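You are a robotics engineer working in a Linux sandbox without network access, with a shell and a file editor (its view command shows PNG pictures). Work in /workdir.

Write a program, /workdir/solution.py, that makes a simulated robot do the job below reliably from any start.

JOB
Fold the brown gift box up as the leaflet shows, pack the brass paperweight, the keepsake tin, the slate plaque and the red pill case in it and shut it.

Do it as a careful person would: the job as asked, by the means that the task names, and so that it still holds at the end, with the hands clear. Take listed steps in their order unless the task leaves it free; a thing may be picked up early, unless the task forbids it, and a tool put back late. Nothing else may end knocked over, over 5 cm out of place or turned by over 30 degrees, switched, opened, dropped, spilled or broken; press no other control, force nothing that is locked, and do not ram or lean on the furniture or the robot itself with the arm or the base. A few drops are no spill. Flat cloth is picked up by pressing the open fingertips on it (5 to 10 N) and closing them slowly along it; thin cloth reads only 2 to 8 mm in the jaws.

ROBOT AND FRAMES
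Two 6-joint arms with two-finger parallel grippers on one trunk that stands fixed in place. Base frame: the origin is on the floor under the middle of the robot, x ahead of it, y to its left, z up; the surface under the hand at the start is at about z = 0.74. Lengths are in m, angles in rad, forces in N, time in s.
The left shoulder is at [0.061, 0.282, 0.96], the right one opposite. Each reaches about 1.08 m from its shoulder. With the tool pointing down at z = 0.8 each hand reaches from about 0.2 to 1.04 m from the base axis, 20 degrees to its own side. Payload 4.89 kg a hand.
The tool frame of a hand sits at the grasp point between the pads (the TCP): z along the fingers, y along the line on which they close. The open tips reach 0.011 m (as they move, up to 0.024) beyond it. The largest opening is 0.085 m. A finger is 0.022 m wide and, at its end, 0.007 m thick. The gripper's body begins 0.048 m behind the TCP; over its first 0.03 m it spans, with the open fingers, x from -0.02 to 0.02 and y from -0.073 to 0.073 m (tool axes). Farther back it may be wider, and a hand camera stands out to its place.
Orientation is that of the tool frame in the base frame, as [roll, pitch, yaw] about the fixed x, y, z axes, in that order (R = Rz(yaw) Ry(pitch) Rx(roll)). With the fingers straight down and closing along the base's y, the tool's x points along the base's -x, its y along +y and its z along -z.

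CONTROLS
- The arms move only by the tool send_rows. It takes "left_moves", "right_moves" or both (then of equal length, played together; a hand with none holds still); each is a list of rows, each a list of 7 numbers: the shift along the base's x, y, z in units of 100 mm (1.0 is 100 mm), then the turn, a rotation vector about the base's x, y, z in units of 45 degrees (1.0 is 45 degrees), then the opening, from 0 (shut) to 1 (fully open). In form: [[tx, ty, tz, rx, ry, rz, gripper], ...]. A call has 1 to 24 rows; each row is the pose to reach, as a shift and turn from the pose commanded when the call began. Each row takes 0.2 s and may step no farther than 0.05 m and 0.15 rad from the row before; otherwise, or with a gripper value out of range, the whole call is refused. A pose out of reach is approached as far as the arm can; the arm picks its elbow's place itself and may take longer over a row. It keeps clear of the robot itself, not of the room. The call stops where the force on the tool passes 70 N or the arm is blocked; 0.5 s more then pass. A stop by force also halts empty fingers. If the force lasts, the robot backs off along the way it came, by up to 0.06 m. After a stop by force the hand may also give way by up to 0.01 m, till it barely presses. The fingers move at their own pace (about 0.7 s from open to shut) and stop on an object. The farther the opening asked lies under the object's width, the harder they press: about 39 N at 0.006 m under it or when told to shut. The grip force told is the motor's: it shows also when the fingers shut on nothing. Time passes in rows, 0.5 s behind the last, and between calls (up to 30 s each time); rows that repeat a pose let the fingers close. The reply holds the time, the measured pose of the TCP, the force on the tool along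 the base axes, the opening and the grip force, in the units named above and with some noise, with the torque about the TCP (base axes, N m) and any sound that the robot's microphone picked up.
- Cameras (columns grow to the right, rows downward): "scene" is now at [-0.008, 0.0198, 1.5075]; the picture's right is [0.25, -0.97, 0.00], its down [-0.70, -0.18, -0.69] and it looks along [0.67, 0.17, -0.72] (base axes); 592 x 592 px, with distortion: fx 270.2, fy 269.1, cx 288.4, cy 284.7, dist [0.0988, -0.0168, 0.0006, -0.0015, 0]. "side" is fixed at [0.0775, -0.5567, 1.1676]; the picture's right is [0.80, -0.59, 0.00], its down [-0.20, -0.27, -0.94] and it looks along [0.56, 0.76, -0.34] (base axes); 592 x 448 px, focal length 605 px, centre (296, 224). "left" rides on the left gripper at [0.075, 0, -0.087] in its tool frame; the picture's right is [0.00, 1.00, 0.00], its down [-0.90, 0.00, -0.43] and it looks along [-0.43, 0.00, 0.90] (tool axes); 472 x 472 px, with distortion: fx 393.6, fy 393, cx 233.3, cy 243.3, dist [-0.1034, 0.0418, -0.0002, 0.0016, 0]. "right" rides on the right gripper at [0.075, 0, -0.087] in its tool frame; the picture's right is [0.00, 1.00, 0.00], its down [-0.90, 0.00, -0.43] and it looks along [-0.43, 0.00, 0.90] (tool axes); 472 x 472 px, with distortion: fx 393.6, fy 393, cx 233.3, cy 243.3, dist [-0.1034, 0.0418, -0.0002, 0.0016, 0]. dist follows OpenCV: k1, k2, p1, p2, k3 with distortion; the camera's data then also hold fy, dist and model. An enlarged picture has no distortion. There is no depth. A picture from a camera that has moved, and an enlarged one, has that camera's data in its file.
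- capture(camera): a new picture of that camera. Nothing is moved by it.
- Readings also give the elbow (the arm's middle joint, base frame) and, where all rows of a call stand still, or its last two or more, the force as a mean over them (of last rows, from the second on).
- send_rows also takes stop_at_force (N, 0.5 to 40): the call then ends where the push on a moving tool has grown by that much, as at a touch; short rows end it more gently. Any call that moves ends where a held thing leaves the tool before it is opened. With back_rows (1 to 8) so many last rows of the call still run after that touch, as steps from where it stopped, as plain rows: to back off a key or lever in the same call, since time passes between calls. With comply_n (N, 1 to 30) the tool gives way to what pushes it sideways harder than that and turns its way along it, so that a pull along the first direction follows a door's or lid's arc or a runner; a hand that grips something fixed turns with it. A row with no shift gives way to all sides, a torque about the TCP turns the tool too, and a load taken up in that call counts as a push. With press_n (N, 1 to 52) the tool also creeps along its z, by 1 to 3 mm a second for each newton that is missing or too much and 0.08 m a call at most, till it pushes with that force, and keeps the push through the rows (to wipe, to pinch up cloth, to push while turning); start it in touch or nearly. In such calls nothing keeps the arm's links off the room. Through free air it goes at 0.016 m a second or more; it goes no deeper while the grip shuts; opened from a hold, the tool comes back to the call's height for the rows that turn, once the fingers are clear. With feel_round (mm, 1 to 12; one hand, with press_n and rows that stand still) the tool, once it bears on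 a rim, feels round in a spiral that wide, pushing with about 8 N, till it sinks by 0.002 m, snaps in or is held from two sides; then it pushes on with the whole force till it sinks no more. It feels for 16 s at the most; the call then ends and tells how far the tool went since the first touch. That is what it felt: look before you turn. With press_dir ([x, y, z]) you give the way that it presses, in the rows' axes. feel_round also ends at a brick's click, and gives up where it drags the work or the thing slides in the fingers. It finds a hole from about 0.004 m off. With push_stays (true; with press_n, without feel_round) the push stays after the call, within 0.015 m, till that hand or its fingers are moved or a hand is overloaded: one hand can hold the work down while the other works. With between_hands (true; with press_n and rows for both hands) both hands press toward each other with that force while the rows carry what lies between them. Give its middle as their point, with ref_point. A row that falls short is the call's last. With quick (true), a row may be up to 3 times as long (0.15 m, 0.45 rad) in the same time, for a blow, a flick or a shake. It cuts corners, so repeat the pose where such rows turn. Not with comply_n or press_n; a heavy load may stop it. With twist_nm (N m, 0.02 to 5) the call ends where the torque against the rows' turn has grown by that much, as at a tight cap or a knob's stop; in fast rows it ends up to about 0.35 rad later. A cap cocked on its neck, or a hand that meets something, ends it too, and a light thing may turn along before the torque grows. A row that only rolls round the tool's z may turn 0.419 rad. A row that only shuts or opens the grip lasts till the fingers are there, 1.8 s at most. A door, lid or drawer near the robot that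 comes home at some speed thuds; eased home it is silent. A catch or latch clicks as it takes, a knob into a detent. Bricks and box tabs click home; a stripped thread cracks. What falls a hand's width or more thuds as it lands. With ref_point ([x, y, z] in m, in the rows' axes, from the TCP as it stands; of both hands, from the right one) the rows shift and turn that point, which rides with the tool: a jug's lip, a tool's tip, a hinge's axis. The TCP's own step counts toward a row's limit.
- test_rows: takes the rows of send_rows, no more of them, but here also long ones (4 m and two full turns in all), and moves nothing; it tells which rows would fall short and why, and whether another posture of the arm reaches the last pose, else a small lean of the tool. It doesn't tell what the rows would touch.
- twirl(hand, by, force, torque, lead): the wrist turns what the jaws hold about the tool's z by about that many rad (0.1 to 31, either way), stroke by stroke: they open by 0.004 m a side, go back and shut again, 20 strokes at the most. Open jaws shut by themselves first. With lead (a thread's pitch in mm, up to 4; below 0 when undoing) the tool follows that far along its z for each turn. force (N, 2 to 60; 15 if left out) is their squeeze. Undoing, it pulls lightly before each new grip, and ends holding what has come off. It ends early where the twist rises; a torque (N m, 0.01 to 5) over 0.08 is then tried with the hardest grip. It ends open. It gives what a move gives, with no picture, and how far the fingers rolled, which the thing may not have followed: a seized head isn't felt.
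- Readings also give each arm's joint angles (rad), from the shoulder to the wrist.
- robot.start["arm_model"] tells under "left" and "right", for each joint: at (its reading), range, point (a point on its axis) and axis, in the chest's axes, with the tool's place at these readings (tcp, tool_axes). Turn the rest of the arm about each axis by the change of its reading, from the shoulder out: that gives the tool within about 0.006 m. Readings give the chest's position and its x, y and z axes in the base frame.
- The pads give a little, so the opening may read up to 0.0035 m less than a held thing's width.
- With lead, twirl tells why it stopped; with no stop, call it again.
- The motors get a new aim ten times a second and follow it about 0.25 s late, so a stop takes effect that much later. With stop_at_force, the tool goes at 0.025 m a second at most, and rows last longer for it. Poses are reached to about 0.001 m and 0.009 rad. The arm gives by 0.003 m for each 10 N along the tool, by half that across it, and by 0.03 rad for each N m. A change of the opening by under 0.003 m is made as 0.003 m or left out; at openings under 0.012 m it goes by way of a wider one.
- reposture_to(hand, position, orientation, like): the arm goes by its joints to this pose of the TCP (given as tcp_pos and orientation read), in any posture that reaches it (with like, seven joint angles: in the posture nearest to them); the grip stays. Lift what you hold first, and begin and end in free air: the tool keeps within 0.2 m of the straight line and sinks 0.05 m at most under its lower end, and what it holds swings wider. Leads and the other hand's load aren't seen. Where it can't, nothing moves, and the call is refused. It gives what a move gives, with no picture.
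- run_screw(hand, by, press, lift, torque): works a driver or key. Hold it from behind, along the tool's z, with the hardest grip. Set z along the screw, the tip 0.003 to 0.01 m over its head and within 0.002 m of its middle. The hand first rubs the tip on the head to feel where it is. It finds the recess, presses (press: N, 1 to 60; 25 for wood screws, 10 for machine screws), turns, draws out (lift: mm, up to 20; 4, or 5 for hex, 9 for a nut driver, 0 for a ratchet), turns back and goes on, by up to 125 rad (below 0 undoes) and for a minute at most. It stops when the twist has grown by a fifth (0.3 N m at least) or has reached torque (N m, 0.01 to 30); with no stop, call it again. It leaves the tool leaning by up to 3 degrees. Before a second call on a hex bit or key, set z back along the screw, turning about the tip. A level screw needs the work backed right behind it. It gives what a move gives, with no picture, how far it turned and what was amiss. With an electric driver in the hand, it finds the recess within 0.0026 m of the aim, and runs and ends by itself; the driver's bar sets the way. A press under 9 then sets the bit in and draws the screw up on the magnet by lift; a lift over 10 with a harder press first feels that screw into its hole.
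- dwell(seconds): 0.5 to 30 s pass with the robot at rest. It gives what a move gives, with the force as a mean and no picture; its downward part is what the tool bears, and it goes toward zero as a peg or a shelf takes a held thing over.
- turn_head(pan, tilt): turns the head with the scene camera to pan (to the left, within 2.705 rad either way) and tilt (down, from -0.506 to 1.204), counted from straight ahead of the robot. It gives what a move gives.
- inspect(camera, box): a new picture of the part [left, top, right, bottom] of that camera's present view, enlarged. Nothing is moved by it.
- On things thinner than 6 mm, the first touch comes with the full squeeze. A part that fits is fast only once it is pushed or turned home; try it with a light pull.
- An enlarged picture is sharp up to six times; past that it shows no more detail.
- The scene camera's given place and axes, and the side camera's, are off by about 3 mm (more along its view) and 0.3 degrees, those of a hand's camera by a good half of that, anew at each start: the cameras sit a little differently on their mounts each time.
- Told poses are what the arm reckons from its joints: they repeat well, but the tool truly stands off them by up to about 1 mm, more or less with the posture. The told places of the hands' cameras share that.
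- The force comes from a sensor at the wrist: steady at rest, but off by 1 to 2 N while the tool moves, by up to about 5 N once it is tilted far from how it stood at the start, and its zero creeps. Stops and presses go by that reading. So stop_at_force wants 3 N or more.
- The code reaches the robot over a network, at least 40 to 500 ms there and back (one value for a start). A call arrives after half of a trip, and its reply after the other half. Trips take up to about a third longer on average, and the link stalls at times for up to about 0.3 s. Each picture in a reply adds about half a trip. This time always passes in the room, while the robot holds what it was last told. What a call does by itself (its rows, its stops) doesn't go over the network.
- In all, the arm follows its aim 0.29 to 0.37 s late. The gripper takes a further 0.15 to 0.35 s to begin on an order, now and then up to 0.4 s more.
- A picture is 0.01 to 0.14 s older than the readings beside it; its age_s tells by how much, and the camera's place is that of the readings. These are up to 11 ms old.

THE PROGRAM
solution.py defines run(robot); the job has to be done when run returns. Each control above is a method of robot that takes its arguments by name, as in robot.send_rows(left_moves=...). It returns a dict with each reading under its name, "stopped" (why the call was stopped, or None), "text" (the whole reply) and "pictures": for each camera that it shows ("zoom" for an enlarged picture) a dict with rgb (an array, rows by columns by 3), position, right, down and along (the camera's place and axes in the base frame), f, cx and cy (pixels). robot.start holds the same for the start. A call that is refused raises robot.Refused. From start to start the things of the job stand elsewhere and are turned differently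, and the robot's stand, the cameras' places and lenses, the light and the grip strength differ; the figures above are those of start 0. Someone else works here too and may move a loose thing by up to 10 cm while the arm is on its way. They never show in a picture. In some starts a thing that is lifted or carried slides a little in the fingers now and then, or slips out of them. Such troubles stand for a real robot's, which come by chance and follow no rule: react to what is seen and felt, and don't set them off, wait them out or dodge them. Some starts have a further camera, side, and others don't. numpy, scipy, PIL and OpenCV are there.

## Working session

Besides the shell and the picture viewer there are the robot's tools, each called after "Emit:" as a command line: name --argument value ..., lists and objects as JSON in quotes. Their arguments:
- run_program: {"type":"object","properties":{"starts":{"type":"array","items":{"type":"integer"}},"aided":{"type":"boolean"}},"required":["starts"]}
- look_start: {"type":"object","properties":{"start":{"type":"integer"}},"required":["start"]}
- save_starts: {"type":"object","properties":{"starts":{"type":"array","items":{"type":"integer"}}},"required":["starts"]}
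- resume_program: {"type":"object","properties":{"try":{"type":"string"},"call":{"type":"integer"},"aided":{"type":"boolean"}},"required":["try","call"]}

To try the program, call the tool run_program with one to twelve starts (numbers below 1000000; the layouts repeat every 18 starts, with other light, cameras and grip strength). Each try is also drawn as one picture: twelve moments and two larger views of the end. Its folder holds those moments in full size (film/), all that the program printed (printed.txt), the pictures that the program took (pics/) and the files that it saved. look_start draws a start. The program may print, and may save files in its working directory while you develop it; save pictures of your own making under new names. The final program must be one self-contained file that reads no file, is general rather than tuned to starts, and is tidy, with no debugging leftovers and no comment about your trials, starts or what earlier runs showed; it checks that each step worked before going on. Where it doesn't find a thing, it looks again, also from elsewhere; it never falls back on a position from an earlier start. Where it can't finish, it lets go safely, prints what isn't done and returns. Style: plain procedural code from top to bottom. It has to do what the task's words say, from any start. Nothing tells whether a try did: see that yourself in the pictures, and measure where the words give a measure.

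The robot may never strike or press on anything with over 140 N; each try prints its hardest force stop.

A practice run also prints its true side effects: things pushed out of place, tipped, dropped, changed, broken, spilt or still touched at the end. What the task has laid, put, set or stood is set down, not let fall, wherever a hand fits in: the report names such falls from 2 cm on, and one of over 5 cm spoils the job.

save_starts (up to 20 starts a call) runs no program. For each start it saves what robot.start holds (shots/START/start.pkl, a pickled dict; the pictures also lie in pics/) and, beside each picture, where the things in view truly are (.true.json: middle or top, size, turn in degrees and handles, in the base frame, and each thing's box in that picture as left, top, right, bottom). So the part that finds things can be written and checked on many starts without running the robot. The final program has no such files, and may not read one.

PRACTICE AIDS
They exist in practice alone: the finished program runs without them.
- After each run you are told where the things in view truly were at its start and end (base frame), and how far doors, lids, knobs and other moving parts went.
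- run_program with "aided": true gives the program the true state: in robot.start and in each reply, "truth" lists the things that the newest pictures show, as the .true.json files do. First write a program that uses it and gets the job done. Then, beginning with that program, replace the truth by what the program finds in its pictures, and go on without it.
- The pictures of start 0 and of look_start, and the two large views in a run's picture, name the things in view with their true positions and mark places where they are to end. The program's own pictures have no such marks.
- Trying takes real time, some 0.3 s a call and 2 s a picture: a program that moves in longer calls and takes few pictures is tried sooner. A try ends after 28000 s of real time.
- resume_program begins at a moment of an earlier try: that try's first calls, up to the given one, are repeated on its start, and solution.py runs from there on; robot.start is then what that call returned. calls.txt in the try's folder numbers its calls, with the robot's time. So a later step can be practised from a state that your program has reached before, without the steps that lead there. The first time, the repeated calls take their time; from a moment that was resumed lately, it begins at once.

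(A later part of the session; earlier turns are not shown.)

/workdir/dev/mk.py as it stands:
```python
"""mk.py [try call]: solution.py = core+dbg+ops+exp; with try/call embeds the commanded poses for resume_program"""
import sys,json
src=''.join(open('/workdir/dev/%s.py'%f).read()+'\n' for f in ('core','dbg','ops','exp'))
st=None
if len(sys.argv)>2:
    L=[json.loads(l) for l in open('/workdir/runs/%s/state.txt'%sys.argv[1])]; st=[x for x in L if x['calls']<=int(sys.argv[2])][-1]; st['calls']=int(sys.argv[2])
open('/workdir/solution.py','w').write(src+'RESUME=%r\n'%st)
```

```bash
cd /workdir; cat dev/off.py; cat dev/sim.py; cat runs/018_start2/log.txt | tail -50; python3 dev/mk.py 018_start2 51
```

```text
import sys; sys.path.insert(0,'/workdir/dev')
import sim
for f in ('core','dbg','ops'): exec(open('/workdir/dev/%s.py'%f).read())
OFFLINE=True
def new(**k):
    r=sim.Robot(**k); begin(r); truepose(); return r
"""Rough offline model (own design aid): blank + two floating grippers, API subset of the robot."""
import numpy as np, mujoco, cv2
from scipy.spatial.transform import Rotation as Rot
LONG={'F':'front wall','B':'back wall','RS':'right side','LS':'left side','T':'wall top','I':'inner wall','rf':'right front ear','lf':'left front ear','rb':'right back ear','lb':'left back ear','L':'lid','FL':'lid flap','rw':'right lid wing','lw':'left lid wing'}
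def rect(a,b,c,d): return [(a,c),(b,c),(b,d),(a,d)]
def mir(P,a,b): return [(a*x,b*y) for x,y in P]
ear=[(88.8,74),(134.5,74),(134.5,112.5),(125,132.5),(88.8,132.5)]
wing=[(82.5,135),(100,146),(114,162),(123.8,181.5),(123.8,247),(82.5,263)]
POLY={None:[rect(-86,86,-68,76),rect(-86,86,-76,-72.3),rect(-29,29,-72.3,-68),rect(65.5,86,-72.3,-68),rect(-86,-65.5,-72.3,-68)],
 'RS':[rect(87,136.3,-73.5,73.5)],'LS':[rect(-136.3,-87,-73.5,73.5)],'rb':[ear],'rf':[mir(ear,1,-1)],'lb':[mir(ear,-1,1)],'lf':[mir(ear,-1,-1)],
 'F':[rect(-87.2,87.2,-128,-77)],'T':[rect(-83,83,-134.7,-128.3)],'I':[[(-82.5,-135.3),(82.5,-135.3),(80.3,-182.3),(-80.3,-182.3)],rect(30.5,64,-185.4,-182.3),rect(-64,-30.5,-185.4,-182.3)],
 'B':[rect(-86,86,77,128)],'L':[rect(-82,82,128.3,270)],'FL':[[(-76.5,270.6),(76.5,270.6),(76.5,295),(65,312.5),(-65,312.5),(-76.5,295)]],'rw':[wing],'lw':[mir(wing,-1,1)]}
HINGE={'RS':(None,(86.5,0),(1,0),148),'LS':(None,(-86.5,0),(-1,0),148),'F':(None,(0,-76.5),(0,-1),173),'B':(None,(0,76.5),(0,1),172),
 'rf':('RS',(112,-73.5),(0,-1),46),'rb':('RS',(112,73.5),(0,1),46),'lf':('LS',(-112,-73.5),(0,-1),46),'lb':('LS',(-112,73.5),(0,1),46),
 'T':('F',(0,-128),(0,-1),166),'I':('T',(0,-135),(0,-1),165),'L':('B',(0,128),(0,1),164),'FL':('L',(0,270.3),(0,1),153),'rw':('L',(82,201),(1,0),128),'lw':('L',(-82,201),(-1,0),128)}
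def fm(a): return ' '.join('%.6g'%x for x in np.ravel(a))
def build(c,yaw,items,mu):
    meshes=[]
    def mesh(V,extra=''):
        n='m%d'%len(meshes); meshes.append('<mesh name="%s" vertex="%s"/>'%(n,fm(np.array(V)*1e-3))); return '<geom type="mesh" mesh="%s" %s/>'%(n,extra)
    def box(lo,hi,extra=''):
        lo=np.array(lo)*1e-3; hi=np.array(hi)*1e-3; return '<geom type="box" pos="%s" size="%s" %s/>'%(fm((lo+hi)/2),fm(abs(hi-lo)/2),extra)
    def panel(n):
        s=''
        for P in POLY[n]:
            a=np.array(P,float)
            if len(P)==4 and len(set(a[:,0]))==2: s+=box([*a.min(0),0],[*a.max(0),3],'class="card"')
            else: s+=mesh([(x,y,z) for x,y in P for z in (0,3)],'class="card"')
        for k,(par,p,e,L) in HINGE.items():
            if par==n: s+='<body name="%s"><joint name="%s" pos="%s" axis="%s" armature="%g" damping="%g" frictionloss="%g"/>%s</body>'%(k,k,fm(np.array([*p,1.5])*1e-3),fm([e[1],-e[0],0]),2e-4*L/148,0.01*L/148,0.02*L/148,panel(k))
        return s
    def hand(h):
        s='<body name="%s"><joint type="free" name="%s"/><inertial pos="0 0 0" mass="2" diaginertia=".02 .02 .02"/>'%(h,h)
        G='class="hand"'
        s+=mesh([(x,y,z) for x,y,z in [(a*18,b*22,-63) for a in(-1,1) for b in(-1,1)]+[(a*30,b*38,-85) for a in(-1,1) for b in(-1,1)]+[(a*33,b*33,-140) for a in(-1,1) for b in(-1,1)]],G)
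        s+='<geom type="cylinder" pos="0 0 -.22" size=".042 .08" %s/>'%G+box([30,-15,-120],[60,15,-100],G)+'<geom type="box" pos=".08 0 -.099" euler="0 -25 0" size=".022 .022 .013" %s/>'%G
        for k,sg in (('a',1),('b',-1)):
            f=lambda V:[(x,sg*y,z-138.2) for x,y,z in V]
            sx=lambda V:[(a*x,y,z) for x,y,z in V for a in(-1,1)]
            s+='<body><joint name="%s%s" pos="%s" axis="%d 0 0" armature=".005" damping=".3"/>'%(h,k,fm(np.array([0,sg*13.2,60.9-138.2])*1e-3),sg)
            s+=mesh(f(sx([(19.5,8,64),(19.5,17,56),(19.5,46,109.5),(19.5,55,108),(19.5,55,101)])),G+' density="500"')
            s+='<body><joint name="%s%s2" pos="%s" axis="%d 0 0" armature=".002" damping=".02"/>'%(h,k,fm(np.array([0,sg*50.2,104.9-138.2])*1e-3),sg)
            s+=box(*f([(-11,42.7,111.9),(11,49.7,149.4)]),G+' density="500"')
            s+=mesh(f(sx([(7,49.7,146.5),(7,55,146.5),(13.5,45,103),(13.5,45,110),(13.5,73,102),(13.5,72,94)])),G+' density="500"')
            s+=mesh(f(sx([(10,62,98),(10,73,98),(10,66,50),(10,56,50)])),G+' density="100"')
            s+='</body></body>'
        return s+'</body>'
    w='<geom type="plane" size="2 2 .1" pos="0 0 .74" friction=".4" contype="1" conaffinity="7"/>'
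    w+='<body name="box" pos="%s" euler="0 0 %g"><freejoint/>%s</body>'%(fm([*c,.74]),np.degrees(yaw),panel(None))
    w+=hand('left')+hand('right')
    for n,(p,sz,ms) in items.items():
        w+='<body name="%s" pos="%s"><freejoint/><geom type="%s" size="%s" mass="%g" friction=".4" contype="2" conaffinity="7"/></body>'%(n,fm(p),'box' if len(sz)==3 else 'cylinder',fm(sz),ms)
    eq=''.join('<joint joint1="%s%s2" joint2="%s%s" polycoef="0 -1 0 0 0" solref=".004 1" solimp=".99 .999 .001"/>'%(h,k,h,k) for h in('left','right') for k in 'ab')
    eq+=''.join('<joint joint1="%sa" joint2="%sb" solref=".004 1" solimp=".99 .999 .001"/>'%(h,h) for h in('left','right'))
    act=''.join('<position joint="%sa" kp="60" forcerange="-4.4 4.4"/>'%h for h in('left','right'))
    return '''<mujoco><option timestep=".001" integrator="implicitfast" cone="elliptic" impratio="10"/>
<default><geom solref=".004 1" solimp=".97 .995 .0005"/><default class="card"><geom density="170" friction=".4" contype="2" conaffinity="7"/></default>
<default class="hand"><geom friction="%g" contype="4" conaffinity="3"/></default></default><asset>%s</asset><worldbody>%s</worldbody><equality>%s</equality><actuator>%s</actuator></mujoco>'''%(mu,''.join(meshes),w,eq,act)
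def gq(g): return np.arctan2(37,44)-np.arcsin((37-42.7*(1-g))/57.5)
class Refused(Exception): pass
class Robot:
    Refused=Refused
    def __init__(s,c=(.53,.1),yaw=-np.pi/2,items={},mu=.6,stiff=1,keep=.6,pre=None):
        s.m=m=mujoco.MjModel.from_xml_string(build(c,yaw,items,mu)); s.d=d=mujoco.MjData(m); s.items=items; s.keep=keep
        s.N=list(HINGE); s.j=np.array([m.joint(n).id for n in s.N]); s.qa=m.jnt_qposadr[s.j]; s.len=np.array([HINGE[n][3] for n in s.N])/148*stiff
        s.mx=np.zeros(14); s.creep=np.zeros(14); s.cmd={}; s.g={}; s.t=0; s.F={}; s.hit=set(); s.film=[]; s.fmax=0
        for i,n in enumerate(s.N):
            if pre and n in pre: s.mx[i]=np.radians(pre[n]); s.creep[i]=1; d.qpos[s.qa[i]]=keep*s.mx[i]
        for h,p in (('left',[.56,.29,.98]),('right',[.63,-.2,1.07])):
            a=m.joint(h).qposadr[0]; d.qpos[a:a+3]=p; d.qpos[a+3:a+7]=[0,0,1,0]; s.cmd[h]=(np.array(p),Rot.from_quat([0,1,0,0])); s.g[h]=1; s.F[h]=np.zeros(3)
        s.aim={h:(s.cmd[h][0].copy(),s.cmd[h][1]) for h in s.cmd}; s.gnow=dict(s.g)
        s.hb={h:m.body(h).id for h in s.cmd}; s.ha={h:m.joint(h).qposadr[0] for h in s.cmd}; s.hv={h:m.joint(h).dofadr[0] for h in s.cmd}
        for h in s.cmd: m.dof_damping[s.hv[h]:s.hv[h]+3]=100; m.dof_damping[s.hv[h]+3:s.hv[h]+6]=1.2
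        mujoco.mj_forward(m,d); s.adv(.3); s.start=s.reply()
    def crease(s,dt):
        q=s.d.qpos[s.qa]; s.mx=np.maximum(s.mx,q); y=np.radians(14)
        s.creep+=(1-s.creep)*(1-np.exp(-dt/3.5))*((q>.9*s.mx)&(s.mx>y))
        q0=s.keep*np.maximum(0,s.mx-y*(1-s.creep)); tau=np.interp(s.mx,np.radians([14,40,92,125]),[.28,.28,.2,.15])
        s.m.qpos_spring[s.qa]=q0; s.m.jnt_stiffness[s.j]=s.len*tau/np.maximum(y,s.mx-s.keep*np.maximum(0,s.mx-y))
    def adv(s,T,goal=None,stop=None):
        m,d=s.m,s.d; n=int(round(T/.005)); goal=goal or s.aim; tr={}
        for h in s.cmd:
            p0,R0=s.aim[h]; p1,R1=goal[h]; t=np.arange(1,n+1)[:,None]/n
            tr[h]=(p0+(p1-p0)*t,(Rot.from_rotvec((R1*R0.inv()).as_rotvec()*t)*R0).as_quat()[:,[3,0,1,2]])
        e=np.zeros(3); w=np.zeros(3)
        for i in range(n):
            for k,h in enumerate(s.cmd):
                a=s.ha[h]; F=(tr[h][0][i]-d.qpos[a:a+3])*[2600,2600,3000]; mujoco.mju_subQuat(e,tr[h][1][i],d.qpos[a+3:a+7]); mujoco.mju_rotVecQuat(w,e,d.qpos[a+3:a+7])
                s.F[h]=-F+100*d.qvel[s.hv[h]:s.hv[h]+3]; d.xfrc_applied[s.hb[h],:3]=F+[0,0,9.81*m.body_subtreemass[s.hb[h]]]; d.xfrc_applied[s.hb[h],3:]=w*33
                s.gnow[h]+=np.clip(s.g[h]-s.gnow[h],-.007,.007); d.ctrl[k]=gq(s.gnow[h])
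            if i%4==0: s.crease(.02)
            mujoco.mj_step(m,d,5); s.t+=.005
            if i%8==0:
                f=max(np.linalg.norm(s.F[h]) for h in s.cmd); s.fmax=max(s.fmax,f)
                if f>70 or (stop and any(np.linalg.norm(s.F[h]-stop[1][h])>stop[0] for h in stop[1])):
                    s.aim={h:(tr[h][0][i],Rot.from_quat(tr[h][1][i][[1,2,3,0]])) for h in s.cmd}; return 'limit' if f>70 else 'as much as was asked'
        s.aim=dict(goal)
    def reply(s,stopped=None):
        d=s.d; r={'stopped':stopped,'text':'','clock':s.t,'pictures':{}}
        for h in s.cmd:
            r[h+'_tcp_pos']=d.xpos[s.hb[h]].copy(); r[h+'_orientation']=Rot.from_matrix(d.xmat[s.hb[h]].reshape(3,3)).as_euler('xyz'); r[h+'_ft_force']=np.round(s.F[h],1)
            q=d.joint(h+'a').qpos[0]; r[h+'_opening']=2e-3*(57.5*np.sin(np.arctan2(37,44)-q)+5.7); r[h+'_finger_force']=0
        R=d.body('box').xmat.reshape(3,3)
        T=[dict(name='brown gift box',centre=list(d.body('box').xpos+R[:,2]*.0015),yaw=np.degrees(np.arctan2(R[1,0],R[0,0])),tilt=round(np.degrees(np.arccos(min(1,R[2,2])))))]
        T+=[dict(name='brown gift box '+LONG[n],now=np.degrees(d.qpos[s.qa[i]]),pivot=list(d.xanchor[s.j[i]])) for i,n in enumerate(s.N)]
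        T+=[dict(name=n,centre=list(d.body(n).xpos),yaw=0) for n in s.items]
        r['truth']=T; return r
    def send_rows(s,left_moves=None,right_moves=None,stop_at_force=None,**kw):
        rows={h:v for h,v in (('left',left_moves),('right',right_moves)) if v}; st=None; f0={h:s.F[h].copy() for h in rows}
        for i in range(len(next(iter(rows.values())))):
            goal=dict(s.aim); T=.2
            for h,v in rows.items():
                r=np.array(v[i]); goal[h]=(s.cmd[h][0]+r[:3]*.1,Rot.from_rotvec(r[3:6]*np.pi/4)*s.cmd[h][1]); dist=np.linalg.norm(goal[h][0]-s.aim[h][0])
                assert dist<.0501 and (goal[h][1]*s.aim[h][1].inv()).magnitude()<.42
                if dist<1e-6: T=max(T,abs(r[6]-s.gnow[h])*.72)
                s.g[h]=r[6]
                if stop_at_force: T=max(T,dist/.025)
            st=s.adv(T,goal,stop_at_force and (stop_at_force,f0))
            if st: break
        if st=='limit': s.aim={h:(s.d.xpos[s.hb[h]].copy(),s.aim[h][1]) for h in s.cmd}
        s.cmd=dict(s.aim); s.adv(.3); s.crease(.6); return s.reply(st)
    def dwell(s,seconds): s.crease(seconds); s.adv(.2); return s.reply()
    def capture(s,camera): r=s.reply(); r['pictures']={camera:None}; return r
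    def contacts(s):
        out={}; f=np.zeros(6)
        for i,c in enumerate(s.d.contact):
            n=[s.m.body(s.m.geom_bodyid[g]).name or 'f.'+s.m.body(s.m.body_rootid[s.m.geom_bodyid[g]]).name[0]+str(g-s.m.body_geomadr[s.m.geom_bodyid[g]] if s.m.body_geomnum[s.m.geom_bodyid[g]]>1 else 'L') for g in c.geom]
            if 'world' in n and not any(x.startswith(('f.','left','right')) for x in n): continue
            mujoco.mj_contactForce(s.m,s.d,i,f); k='-'.join(sorted(n)); out[k]=out.get(k,0)+f[0]
        return ' '.join('%s:%.0f'%kv for kv in out.items() if kv[1]>.5)
    def draw(s,label='',view=(-60,25),at=(0,0,40),scale=1.1,size=(330,260)):
        """z-buffered orthographic sketch; view = azimuth, elevation in the box frame"""
        m,d=s.m,s.d; from scipy.spatial import ConvexHull
        R=d.body('box').xmat.reshape(3,3); B=Rot.from_euler('z',np.arctan2(R[1,0],R[0,0])); az,el=np.radians(view)
        n=B.apply([np.cos(az)*np.cos(el),np.sin(az)*np.cos(el),np.sin(el)]); rt=B.apply([-np.sin(az),np.cos(az),0]); up=np.cross(n,rt); o=d.body('box').xpos+B.apply(at)*1e-3
        img=np.full((size[1],size[0],3),235,np.uint8); Z=np.full(img.shape[:2],-1e9); Y,X=np.mgrid[:size[1],:size[0]]
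        for g in range(1,m.ngeom):
            if m.geom_type[g]==7: i=m.geom_dataid[g]; V=m.mesh_vert[m.mesh_vertadr[i]:m.mesh_vertadr[i]+m.mesh_vertnum[i]]
            elif m.geom_type[g]==6: V=np.array([(a,b,c) for a in(-1,1) for b in(-1,1) for c in(-1,1)])*m.geom_size[g]
            else: V=np.array([(np.cos(a)*m.geom_size[g][0],np.sin(a)*m.geom_size[g][0],c*m.geom_size[g][1]) for a in np.arange(12)*np.pi/6 for c in(-1,1)])
            V=(V@d.geom_xmat[g].reshape(3,3).T+d.geom_xpos[g]-o)*1e3*scale; Q=np.c_[V@rt+size[0]/2,size[1]/2-V@up,V@n]; H=ConvexHull(Q)
            root=m.body(m.body_rootid[m.geom_bodyid[g]]).name; col=np.array({'box':(110,170+(m.geom_bodyid[g]%3)*20,230),'left':(200,130,110),'right':(120,170,120)}.get(root,(80,80,220)))
            for t,e in zip(H.simplices,H.equations):
                if e[2]<.02: continue
                M=np.zeros(Z.shape,np.uint8); cv2.fillConvexPoly(M,np.round(Q[t,:2]*16).astype(np.int32),1,8,4); k=np.nonzero(M)
                z=np.clip(-(e[0]*k[1]+e[1]*k[0]+e[3])/e[2],Q[t,2].min(),Q[t,2].max()); ok=z>Z[k]; k=(k[0][ok],k[1][ok]); Z[k]=z[ok]; img[k]=col*(.45+.5*abs(e[:3]@[.3,-.6,.74]))
        cv2.putText(img,label,(3,12),0,.42,(0,0,0),1); s.film.append(img); return img
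    def sheet(s,path='/tmp/a.png',cols=4):
        f=s.film+[s.film[0]*0]*(-len(s.film)%cols); cv2.imwrite(path,np.vstack([np.hstack(f[i:i+cols]) for i in range(0,len(f),cols)]))
#9 first|RS=37|534,85 y-95 t0|L-6,-4,29 R12,1,4 
#10 rest|RS=13|534,85 y-95 t0|L-7,-4,28 R-0,-0,0 
#13 over|RS=128|535,85 y-95 t0|L-5,-4,29 R3,-0,1 
#14 side|RS=75|535,85 y-95 t0|L-5,-4,29 R0,0,-0 
#21 first|RS=75 LS=6|534,82 y-95 t0|L-0,0,-0 R8,-2,26 
#22 rest|RS=75 LS=6|534,82 y-95 t0|L0,0,-0 R8,-2,26 
#25 over|RS=75 LS=126|534,81 y-95 t0|L-2,1,3 R9,-1,26 
#26 side|RS=75 LS=74|534,81 y-95 t0|L-0,0,-0 R9,-1,25 
#32 over|RS=75 LS=71 lb=142|534,82 y-95 t0|L1,1,0 R6,-1,25 
#33 ear|RS=75 LS=71 lb=83|534,82 y-95 t0|L1,-1,-0 R6,-0,25 
#36 over|RS=75 LS=70 lf=142 lb=83|534,83 y-94 t0|L0,-0,-0 R4,-1,25 
#37 ear|RS=75 LS=70 lf=83 lb=83|534,83 y-94 t0|L-1,1,-1 R4,-1,25 
#42 held|RS=75 LS=70 lf=83 lb=83|533,83 y-94 t0|L0,-3,30 R-0,-0,-1 
#45 over|RS=71 LS=70 lf=83 rb=144 lb=83|533,83 y-94 t0|L1,-3,29 R-0,1,0 
#46 ear|RS=71 LS=70 lf=83 rb=85 lb=83|533,83 y-94 t0|L0,-3,29 R-0,-0,-0 
#49 over|RS=72 LS=70 rf=143 lf=83 rb=85 lb=83|533,83 y-94 t0|L0,-2,29 R-0,-0,0 
#50 ear|RS=72 LS=70 rf=84 lf=83 rb=85 lb=83|533,83 y-94 t0|L-0,-3,30 R0,0,-1 
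#54 in|RS=72 LS=70 rf=84 lf=83 rb=85 lb=83|535,83 y-94 t0|L-1,1,28 R1,-14,2 
#55 first|F=6 T=9 I=8 RS=72 LS=70 rf=84 lf=83 rb=85 lb=83|536,83 y-94 t0|L-1,2,28 R0,-9,1 
#56 rest|RS=72 LS=70 rf=84 lf=83 rb=85 lb=83|536,83 y-94 t0|L-1,2,28 R-0,-0,0 
#58 k15|F=2 RS=72 LS=70 rf=84 lf=83 rb=85 lb=83|536,83 y-94 t0|L-1,3,27 R1,-15,0 
#59 k30|T=11 I=11 RS=72 LS=70 rf=84 lf=83 rb=85 lb=83|537,83 y-94 t0|L-1,5,27 R3,-16,3 
#60 k50|T=13 I=33 RS=72 LS=70 rf=84 lf=83 rb=85 lb=83|537,83 y-94 t0|L-1,6,27 R4,-16,10 
#61 k70|T=8 I=63 RS=72 LS=70 rf=84 lf=83 rb=85 lb=83|537,83 y-94 t0|L-1,5,27 R4,-8,12 
#62 k90|T=7 I=86 RS=72 LS=70 rf=84 lf=83 rb=85 lb=83|537,83 y-94 t0|L-1,5,27 R2,-3,10 
#63 k110|T=5 I=107 RS=72 LS=70 rf=84 lf=83 rb=85 lb=83|537,83 y-94 t0|L-1,5,27 R3,1,11 
#64 k130|T=4 I=125 RS=72 LS=70 rf=84 lf=83 rb=85 lb=83|537,83 y-94 t0|L-1,4,28 R1,4,9 
#65 k150|T=8 I=140 RS=72 LS=70 rf=84 lf=83 rb=85 lb=83|537,83 y-94 t0|L-1,4,28 R0,-1,3 
#67 rest|I=83 RS=72 LS=70 rf=84 lf=83 rb=85 lb=83|537,83 y-94 t0|L-1,4,27 R0,0,0 
```

Emit:
resume_program --try "018_start2" --call 51 --aided true

```text
start 2: the program ran to its end; ended at 200 s after 34 calls; force stops 0; side effects: none; picture: runs/020_start2/film.png
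truly, at the start (base frame, m): brown gift box middle [0.534, 0.083, 0.741], turned -95.0 degrees; brass paperweight middle [0.603, -0.203, 0.748], turned 76.0 degrees; brown gift box inside top [0.536, 0.082, 0.743], turned -95.0 degrees; keepsake tin middle [0.497, -0.188, 0.749], turned -98.0 degrees; slate plaque middle [0.695, -0.197, 0.748], turned -159.0 degrees; red pill case middle [0.77, -0.308, 0.748], turned -66.0 degrees; brown gift box left back ear middle [0.644, 0.186, 0.741], turned to 0.0 degrees (shut 90.0, open 0.0); brown gift box left lid wing middle [0.744, 0.167, 0.741], turned to 0.0 degrees (shut 90.0, open 0.0); brown gift box back wall middle [0.636, 0.074, 0.741], turned to -0.0 degrees (shut 90.0, open 0.0); brown gift box lid middle [0.732, 0.066, 0.741], turned to 0.0 degrees (shut 90.0, open 0.0); blue column middle [0.598, -0.51, 0.767], turned -90.0 degrees; brown gift box left side middle [0.543, 0.194, 0.741], turned to -0.0 degrees (shut 90.0, open 0.0); brown gift box lid flap middle [0.825, 0.059, 0.741], turned to 0.0 degrees (shut 90.0, open 0.0); gold star middle [0.488, -0.53, 0.77], turned -90.0 degrees; brown gift box right lid wing middle [0.727, -0.035, 0.741], turned to 0.0 degrees (shut 90.0, open 0.0); brown gift box right back ear middle [0.626, -0.037, 0.741], turned to 0.0 degrees (shut 90.0, open 0.0)
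truly, at the end (base frame, m): brown gift box middle [0.597, 0.077, 0.742], turned -94.0 degrees; brass paperweight middle [0.603, -0.203, 0.748], turned 76.0 degrees; brown gift box inside top [0.599, 0.077, 0.743], turned -94.0 degrees; keepsake tin middle [0.497, -0.188, 0.749], turned -98.0 degrees; slate plaque middle [0.695, -0.197, 0.748], turned -159.0 degrees; red pill case middle [0.77, -0.308, 0.748], turned -66.0 degrees; brown gift box inner wall middle [0.458, 0.086, 0.792], turned to 19.3 degrees (shut 90.0, open 0.0); brown gift box wall top middle [0.474, 0.085, 0.769], turned to 6.1 degrees (shut 90.0, open 0.0); brown gift box left back ear middle [0.678, 0.138, 0.774], turned to 82.9 degrees (shut 90.0, open 0.0); brown gift box right back ear middle [0.669, 0.006, 0.773], turned to 84.3 degrees (shut 90.0, open 0.0); brown gift box back wall middle [0.699, 0.07, 0.742], turned to -0.0 degrees (shut 90.0, open 0.0); brown gift box left side middle [0.604, 0.17, 0.766], turned to 73.7 degrees (shut 90.0, open 0.0); brown gift box right side middle [0.591, -0.016, 0.766], turned to 75.4 degrees (shut 90.0, open 0.0); brown gift box front wall middle [0.499, 0.083, 0.755], turned to 30.4 degrees (shut 90.0, open 0.0); brown gift box left front ear middle [0.525, 0.147, 0.774], turned to 82.6 degrees (shut 90.0, open 0.0); brown gift box right front ear middle [0.517, 0.017, 0.774], turned to 83.7 degrees (shut 90.0, open 0.0)
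truly, parts that move: brown gift box left back ear turns from 90 (shut) to 0 (open) degrees: 0 at the start, 0 to 89.5 on the way, 82.9 at the end; brown gift box left lid wing turns from 90 (shut) to 0 (open) degrees: 0 at the start, 0 to 0 on the way, 0 at the end; brown gift box back wall turns from 90 (shut) to 0 (open) degrees: -0 at the start, -0 to 0.8 on the way, -0 at the end; brown gift box lid turns from 90 (shut) to 0 (open) degrees: 0 at the start, 0 to 0.3 on the way, 0.3 at the end; brown gift box left side turns from 90 (shut) to 0 (open) degrees: -0 at the start, -0 to 74.4 on the way, 73.7 at the end; brown gift box lid flap turns from 90 (shut) to 0 (open) degrees: 0 at the start, 0 to 0 on the way, 0 at the end; brown gift box right lid wing turns from 90 (shut) to 0 (open) degrees: 0 at the start, 0 to 0 on the way, 0 at the end; brown gift box right back ear turns from 90 (shut) to 0 (open) degrees: 0 at the start, 0 to 100.4 on the way, 84.3 at the end
```

```bash
cd /workdir; cat runs/020_start2/log.txt; ls runs/020_start2/pics
```

```text
#55 first|T=19 I=38 RS=72 LS=70 rf=84 lf=83|537,83 y-94 t0|L-1,3,27 R2,-8,6 
#56 rest|T=4 I=13 RS=72 LS=70 rf=84 lf=83|537,83 y-94 t0|L-1,3,28 R-0,0,0 
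#57 k10|F=2 T=6 I=15 RS=72 LS=70 rf=84 lf=83|536,83 y-94 t0|L-2,3,28 R-0,-1,-1 
#58 k20|F=6 T=9 I=20 RS=72 LS=70 rf=84 lf=83|536,83 y-94 t0|L-1,3,28 R0,-1,-0 
#59 k35|F=13 T=13 I=27 RS=72 LS=70 rf=84 lf=83|536,83 y-94 t0|L-1,2,28 R0,-2,-1 
#60 k50|F=26 T=15 I=29 RS=72 LS=70 rf=84 lf=83|536,83 y-94 t0|L-1,3,28 R-0,-3,-1 
#61 k65|F=40 T=15 I=30 RS=72 LS=70 rf=84 lf=83|536,83 y-94 t0|L-1,2,28 R-0,-2,0 
#62 k80|F=56 T=16 I=31 RS=72 LS=70 rf=84 lf=83|536,83 y-94 t0|L-1,2,28 R0,-2,1 
#63 k90|F=66 T=16 I=31 RS=72 LS=70 rf=84 lf=83|536,83 y-94 t0|L-1,2,28 R-0,-2,1 
#64 rest|F=30 T=6 I=16 RS=72 LS=70 rf=84 lf=83|536,83 y-94 t0|L-1,2,28 R0,0,-1 
#70 ears held|T=6 I=16 RS=92 LS=74 rb=87 lb=83|534,81 y-94 t0|L3,-0,8 R0,0,0 
#73 up|F=42 T=7 I=17 RS=92 rf=88 lf=83|534,82 y-94 t0|L3,-1,7 R1,-1,-0 
#74 over|F=55 T=8 I=18 RS=92 rf=89 lf=83|534,81 y-94 t0|L3,-0,6 R0,-1,0 
#75 over|F=60 T=8 I=18 RS=92 LS=74 rf=89 lf=83|544,82 y-93 t0|L1,-1,4 R1,-1,-0 
#76 over|F=37 T=7 I=16 RS=76 LS=74 rf=84 lf=83|578,77 y-95 t1|L1,-1,1 R1,0,-0 
#77 roll -37|F=36 T=7 I=16 RS=76 LS=74 rf=84 lf=83|587,76 y-95 t1|L1,-1,1 R1,-0,-0 
#78 roll -38|F=35 T=7 I=16 RS=76 LS=74 rf=84 lf=83|597,76 y-94 t0|L1,-1,1 R0,-0,0 
#79 roll -44|F=33 T=6 I=16 RS=75 LS=74 rf=84 lf=83|604,75 y-94 t0|L2,-1,0 R0,-0,0 
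#80 roll -52|F=28 T=10 I=24 RS=75 LS=74 rf=84 lf=83|605,75 y-94 t0|L2,-1,1 R1,1,2 
#81 roll -60|F=24 T=14 I=32 RS=75 LS=74 rf=84 lf=83|601,77 y-94 t0|L2,-1,1 R1,0,3 
#82 roll -66|F=28 T=14 I=37 RS=75 LS=74 rf=84 lf=83|592,77 y-94 t0|L1,-1,1 R0,-0,3 
#83 pinch|F=28 T=16 I=41 RS=75 LS=74 rf=84 lf=83|588,77 y-94 t0|L2,-1,1 R0,1,2 
#84 done|F=30 T=6 I=19 RS=75 LS=74 rf=84 lf=83|597,77 y-94 t0|L1,-1,1 R-0,0,-0 
073_zoom.json
073_zoom.png
089_side.json
089_side.png
090_zoom.json
090_zoom.png
096_zoom.json
096_zoom.png
112_zoom.json
112_zoom.png
```

View /workdir/runs/020_start2/film.png

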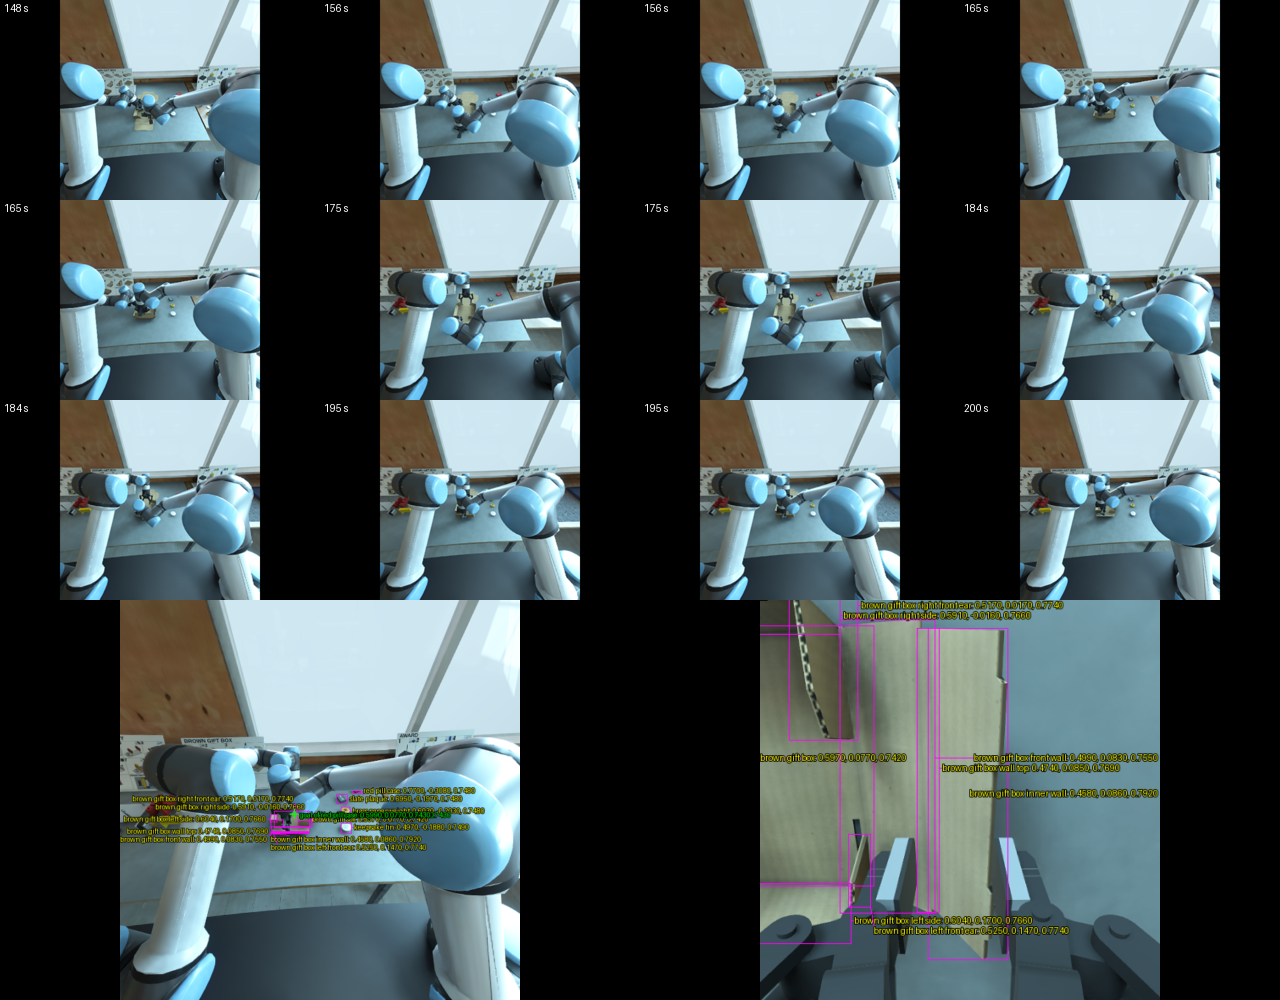

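```bash
cd /workdir/runs/020_start2/pics; python3 -c "
import cv2,numpy as np
ims=[cv2.imread(f) for f in ['090_zoom.png','096_zoom.png','112_zoom.png','089_side.png']]
ims=[cv2.resize(i,(592,448)) for i in ims]
cv2.imwrite('/tmp/a.png',np.vstack([np.hstack(ims[:2]),np.hstack(ims[2:])]))"
```

```text
(no output)
```

View /tmp/a.png

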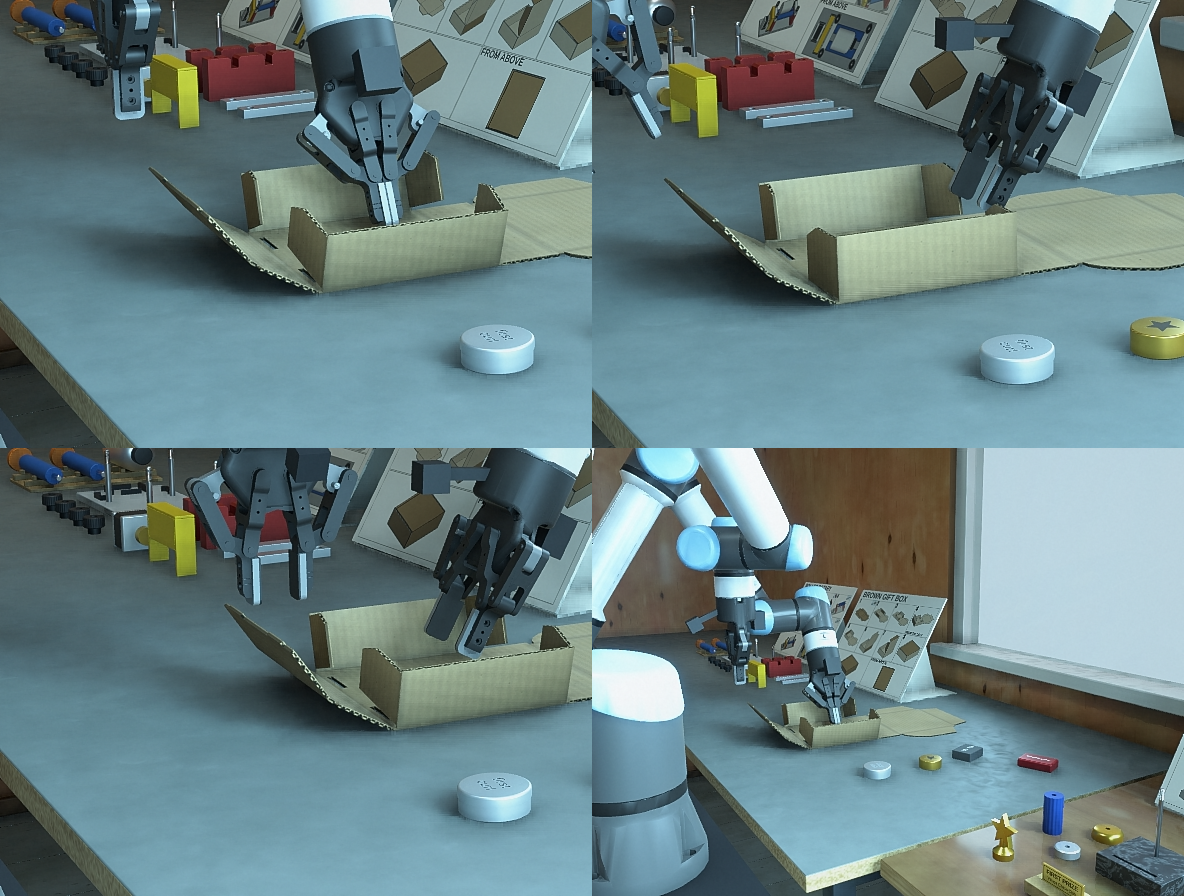

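```bash
cd /workdir; grep -h -E "(RS|LS)=1[2-9][0-9]" runs/*/log.txt runs/*/printed.txt | cut -c1-200 | head -20; grep -l -E "side[^|]*1[3-9][0-9]" runs/*/printed.txt; for r in 015_start2 016_start2 017_start2; do echo $r; cut -c1-170 runs/$r/printed.txt | head -30; done
```

```text
#13 over|RS=128|535,85 y-95 t0|L-5,-4,29 R3,-0,1 
#25 over|RS=75 LS=126|534,81 y-95 t0|L-2,1,3 R9,-1,26 
#18 push 135 |RS=134|[535,85,741] y-95 t0|L[-3.2,4.9,28.8] R[-1.0,-4.6,1.7]
#20 push 150 |RS=143 rf=-16 rb=-16|[535,85,741] y-95 t0|L[-2.5,5.2,27.9] R[-2.6,-10.6,11.6]
#22 push 165 |RS=150 rf=-38 rb=-38|[535,85,741] y-95 t0|L[-2.3,4.7,28.1] R[-5.1,-12.2,23.1]
#23 later |RS=159 rf=-73 rb=-73|[535,85,741] y-95 t0|L[-2.3,4.7,28.4] R[-0.9,-3.3,9.7]
#13 push 126 |RS=125|[534,85,741] y-95 t0|L[-4.7,6.2,32.0] R[1.4,-3.2,1.6]
#15 push 126 |RS=126|[534,85,741] y-95 t0|L[-4.6,6.0,31.6] R[-0.6,-3.0,1.2]
#16 waited |RS=126|[534,85,741] y-95 t0|L[-3.9,5.7,31.7] R[-0.7,-2.5,1.4]
#18 push 126 |RS=126|[534,85,741] y-95 t0|L[-3.8,5.6,31.6] R[-1.4,-2.8,1.2]
#19 waited |RS=126|[535,85,741] y-95 t0|L[-3.3,4.8,31.3] R[-1.0,-3.0,1.0]
#21 push 126 |RS=126|[535,85,741] y-95 t0|L[-3.4,4.8,31.7] R[-0.3,-3.4,0.7]
#22 waited |RS=127|[535,85,741] y-95 t0|L[-2.5,4.3,31.3] R[-0.1,-3.4,0.4]
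#24 push 126 |RS=126|[535,85,741] y-95 t0|L[-2.4,4.0,31.1] R[-1.2,-3.3,0.5]
#25 waited |RS=127|[535,85,741] y-95 t0|L[-2.2,3.7,31.2] R[-0.6,-3.6,0.4]
#26 waited |RS=127|[535,84,741] y-95 t0|L[-1.8,3.6,31.1] R[-0.4,-3.5,0.7]
#34 ear 90 |F=1 B=-1 RS=139 rf=-2 lf=1 rb=-9|[556,96,743] y-95 t1|L[0.3,1.4,3.1] R[-14.6,-7.9,33.5]
#35 ear 100 |F=1 B=-1 RS=139 rf=-2 lf=1 rb=-9|[565,100,743] y-95 t1|L[-0.8,1.8,3.9] R[-11.3,-2.6,30.3]
#36 rest |F=1 B=-1 RS=138 rf=-2 lf=1 rb=-8|[558,94,743] y-96 t1|L[-3.4,-0.1,4.4] R[4.0,-7.1,21.2]
#37 ear 108 |RS=134 lf=1 rb=-1|[572,106,742] y-100 t0|L[-0.1,1.3,2.5] R[-3.7,-3.3,3.8]
runs/002_start0/printed.txt
runs/008_start0/printed.txt
runs/011_start0/printed.txt
015_start2
#6 held ||[534,82,741] y-95 t0|L[-3.2,0.1,29.6] R[0.2,-0.4,0.0]
#10 first |RS=37|[534,85,741] y-95 t0|L[-4.0,6.5,29.8] R[-0.1,-12.4,3.6]
#11 rest |RS=13|[534,85,741] y-95 t0|L[-3.6,6.6,29.8] R[-0.1,-0.3,0.1]
#12 at90 |RS=92|[534,85,741] y-95 t0|L[-3.8,5.9,30.0] R[0.9,-4.2,-1.2]
#13 push 90 |RS=92|[534,85,741] y-95 t0|L[-3.5,5.8,29.8] R[1.1,-4.1,-0.7]
#14 rest |RS=47|[534,85,741] y-95 t0|L[-3.6,6.4,29.9] R[0.3,0.3,-0.3]
#15 push 105 |RS=47|[534,85,741] y-95 t0|L[-3.4,6.8,30.2] R[0.0,-0.3,-0.1]
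#16 rest |RS=47|[534,85,741] y-95 t0|L[-3.3,6.8,30.4] R[0.3,0.6,-0.2]
#17 push 112 |RS=47|[534,85,741] y-95 t0|L[-3.2,5.1,30.2] R[0.1,-0.2,-0.1]
#18 rest |RS=47|[534,85,741] y-95 t0|L[-2.9,5.5,30.1] R[0.5,0.1,0.0]
#19 push 118 |RS=47|[534,85,741] y-95 t0|L[-3.3,5.2,30.5] R[0.4,-0.4,-0.3]
#20 rest |RS=47|[534,85,741] y-95 t0|L[-3.4,5.6,30.4] R[0.2,0.2,-0.2]
#21 push 124 |RS=46|[534,85,741] y-95 t0|L[-3.1,4.8,30.5] R[0.3,-0.4,0.0]
#22 rest |RS=46|[534,85,741] y-95 t0|L[-2.8,5.1,30.4] R[0.2,0.0,-0.2]
#26 held |RS=46|[533,85,741] y-95 t0|L[0.1,-0.5,0.0] R[-1.6,-2.9,27.2]
#30 first |RS=46 LS=4|[533,82,741] y-95 t0|L[0.0,-0.3,-0.2] R[-3.3,-8.1,28.2]
#31 rest |RS=46 LS=4|[533,82,741] y-95 t0|L[0.1,-0.5,0.2] R[-2.9,-8.1,27.8]
#32 at90 |RS=46 LS=92|[533,82,741] y-95 t0|L[0.6,3.2,-0.4] R[-2.7,-7.5,27.6]
#33 push 90 |RS=46 LS=92|[533,82,741] y-95 t0|L[0.8,3.1,-0.3] R[-3.0,-7.3,27.7]
#34 rest |RS=46 LS=47|[533,82,741] y-95 t0|L[0.3,-0.3,0.0] R[-2.7,-6.7,27.4]
#35 push 105 |RS=46 LS=47|[533,82,741] y-95 t0|L[0.0,0.1,-0.2] R[-2.4,-6.8,27.4]
#36 rest |RS=46 LS=47|[533,82,741] y-95 t0|L[0.0,-0.3,0.2] R[-2.5,-7.0,27.6]
#37 push 112 |RS=46 LS=47|[533,82,741] y-95 t0|L[-0.4,-0.1,0.1] R[-2.5,-6.8,27.6]
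#38 rest |RS=46 LS=47|[533,83,741] y-95 t0|L[-0.1,0.0,0.2] R[-2.5,-7.0,27.8]
#39 push 118 |RS=46 LS=47|[533,83,741] y-95 t0|L[0.1,0.2,0.1] R[-2.4,-6.3,27.6]
#40 rest |RS=46 LS=47|[533,83,741] y-95 t0|L[-0.1,-0.2,-0.2] R[-1.9,-6.3,27.1]
#41 push 124 |RS=46 LS=47|[533,83,741] y-95 t0|L[0.0,0.3,-0.2] R[-2.2,-4.4,27.3]
#42 rest |RS=46 LS=47|[533,83,741] y-95 t0|L[-0.1,-0.5,-0.3] R[-2.1,-5.2,27.7]
#47 ear 90 |RS=46 LS=36 lf=-2|[534,83,741] y-95 t0|L[0.0,0.4,0.1] R[-1.9,-4.2,27.4]
#48 ear 100 |RS=46 LS=36 lf=-2|[534,83,741] y-95 t0|L[-0.4,0.1,0.2] R[-1.7,-4.8,27.6]
016_start2
#6 held ||[534,82,741] y-95 t0|L[-4.3,0.9,28.8] R[0.2,-0.4,0.0]
#10 first |RS=38|[534,85,741] y-95 t0|L[-3.8,6.9,29.4] R[0.3,-13.7,4.6]
#11 rest |RS=14|[534,85,741] y-95 t0|L[-3.5,6.8,28.6] R[0.0,-0.3,0.1]
#12 at90 |RS=92|[535,85,741] y-95 t0|L[-3.7,6.1,28.8] R[1.2,-4.0,-1.3]
#13 push 115 |RS=114|[535,85,741] y-95 t0|L[-3.7,5.9,29.1] R[-0.8,-4.0,-0.1]
#14 rest |RS=58|[535,85,741] y-95 t0|L[-3.3,5.1,28.4] R[0.1,0.4,0.1]
#15 push 115 |RS=115|[535,85,741] y-95 t0|L[-3.7,5.9,28.8] R[0.4,-3.7,-0.1]
#16 waited |RS=116|[535,85,741] y-95 t0|L[-3.5,5.2,28.8] R[0.3,-3.5,-0.3]
#17 rest |RS=68|[535,85,741] y-95 t0|L[-2.8,5.0,28.2] R[0.3,-0.1,-0.2]
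#18 push 135 |RS=134|[535,85,741] y-95 t0|L[-3.2,4.9,28.8] R[-1.0,-4.6,1.7]
#19 rest |RS=73 rf=-1 rb=-1|[535,85,741] y-95 t0|L[-3.2,4.7,28.8] R[0.4,-0.2,-0.1]
#20 push 150 |RS=143 rf=-16 rb=-16|[535,85,741] y-95 t0|L[-2.5,5.2,27.9] R[-2.6,-10.6,11.6]
#21 rest |RS=78 rf=-7 rb=-7|[535,85,741] y-95 t0|L[-3.4,5.3,28.9] R[-0.1,0.1,0.1]
#22 push 165 |RS=150 rf=-38 rb=-38|[535,85,741] y-95 t0|L[-2.3,4.7,28.1] R[-5.1,-12.2,23.1]
#23 later |RS=159 rf=-73 rb=-73|[535,85,741] y-95 t0|L[-2.3,4.7,28.4] R[-0.9,-3.3,9.7]
017_start2
#6 held ||[534,82,741] y-95 t0|L[-4.2,0.4,29.2] R[0.1,-0.5,0.0]
#10 first |RS=36|[534,85,741] y-95 t0|L[-4.6,7.1,31.5] R[-1.5,-12.0,3.4]
#11 rest |RS=13|[534,85,741] y-95 t0|L[-4.8,7.2,31.5] R[0.0,-0.1,0.0]
#12 at90 |RS=91|[534,85,741] y-95 t0|L[-4.5,6.5,31.9] R[1.2,-4.1,-0.9]
#13 push 126 |RS=125|[534,85,741] y-95 t0|L[-4.7,6.2,32.0] R[1.4,-3.2,1.6]
#14 rest |RS=64|[534,85,741] y-95 t0|L[-4.3,6.0,31.6] R[0.1,0.1,-0.3]
#15 push 126 |RS=126|[534,85,741] y-95 t0|L[-4.6,6.0,31.6] R[-0.6,-3.0,1.2]
#16 waited |RS=126|[534,85,741] y-95 t0|L[-3.9,5.7,31.7] R[-0.7,-2.5,1.4]
#17 rest |RS=73|[534,85,741] y-95 t0|L[-4.3,6.2,31.9] R[0.0,0.5,-0.3]
#18 push 126 |RS=126|[534,85,741] y-95 t0|L[-3.8,5.6,31.6] R[-1.4,-2.8,1.2]
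#19 waited |RS=126|[535,85,741] y-95 t0|L[-3.3,4.8,31.3] R[-1.0,-3.0,1.0]
#20 rest |RS=75|[535,85,741] y-95 t0|L[-3.4,5.3,31.7] R[-0.1,0.1,-0.4]
#21 push 126 |RS=126|[535,85,741] y-95 t0|L[-3.4,4.8,31.7] R[-0.3,-3.4,0.7]
#22 waited |RS=127|[535,85,741] y-95 t0|L[-2.5,4.3,31.3] R[-0.1,-3.4,0.4]
#23 rest |RS=75|[535,85,741] y-95 t0|L[-2.5,4.5,31.5] R[-0.1,-0.1,-0.1]
#24 push 126 |RS=126|[535,85,741] y-95 t0|L[-2.4,4.0,31.1] R[-1.2,-3.3,0.5]
#25 waited |RS=127|[535,85,741] y-95 t0|L[-2.2,3.7,31.2] R[-0.6,-3.6,0.4]
#26 waited |RS=127|[535,84,741] y-95 t0|L[-1.8,3.6,31.1] R[-0.4,-3.5,0.7]
#27 rest |RS=75|[535,84,741] y-95 t0|L[-1.8,3.1,31.5] R[-0.1,0.1,0.2]
#28 later |RS=75|[535,84,741] y-95 t0|L[-1.5,2.1,31.3] R[-0.3,0.0,0.3]
#29 later |RS=75|[535,84,741] y-95 t0|L[-1.6,2.0,31.5] R[-0.5,0.2,0.4]
#30 later |RS=75|[535,84,741] y-95 t0|L[-1.7,1.6,31.7] R[-0.2,-0.1,0.4]
  note: stops so far: 1, the hardest at 70 N
  stop: stopped in row 7 (right hand): the force on the tool passed its limit at 70 N (the reading
  note: stops so far: 1, the hardest at 70 N
#34 ear 90 |F=1 B=-1 RS=139 rf=-2 lf=1 rb=-9|[556,96,743] y-95 t1|L[0.3,1.4,3.1] R[-14.6,-7.9,33.5]
  note: stops so far: 1, the hardest at 70 N
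#35 ear 100 |F=1 B=-1 RS=139 rf=-2 lf=1 rb=-9|[565,100,743] y-95 t1|L[-0.8,1.8,3.9] R[-11.3,-2.6,30.3]
  note: stops so far: 1, the hardest at 70 N
#36 rest |F=1 B=-1 RS=138 rf=-2 lf=1 rb=-8|[558,94,743] y-96 t1|L[-3.4,-0.1,4.4] R[4.0,-7.1,21.2]
```

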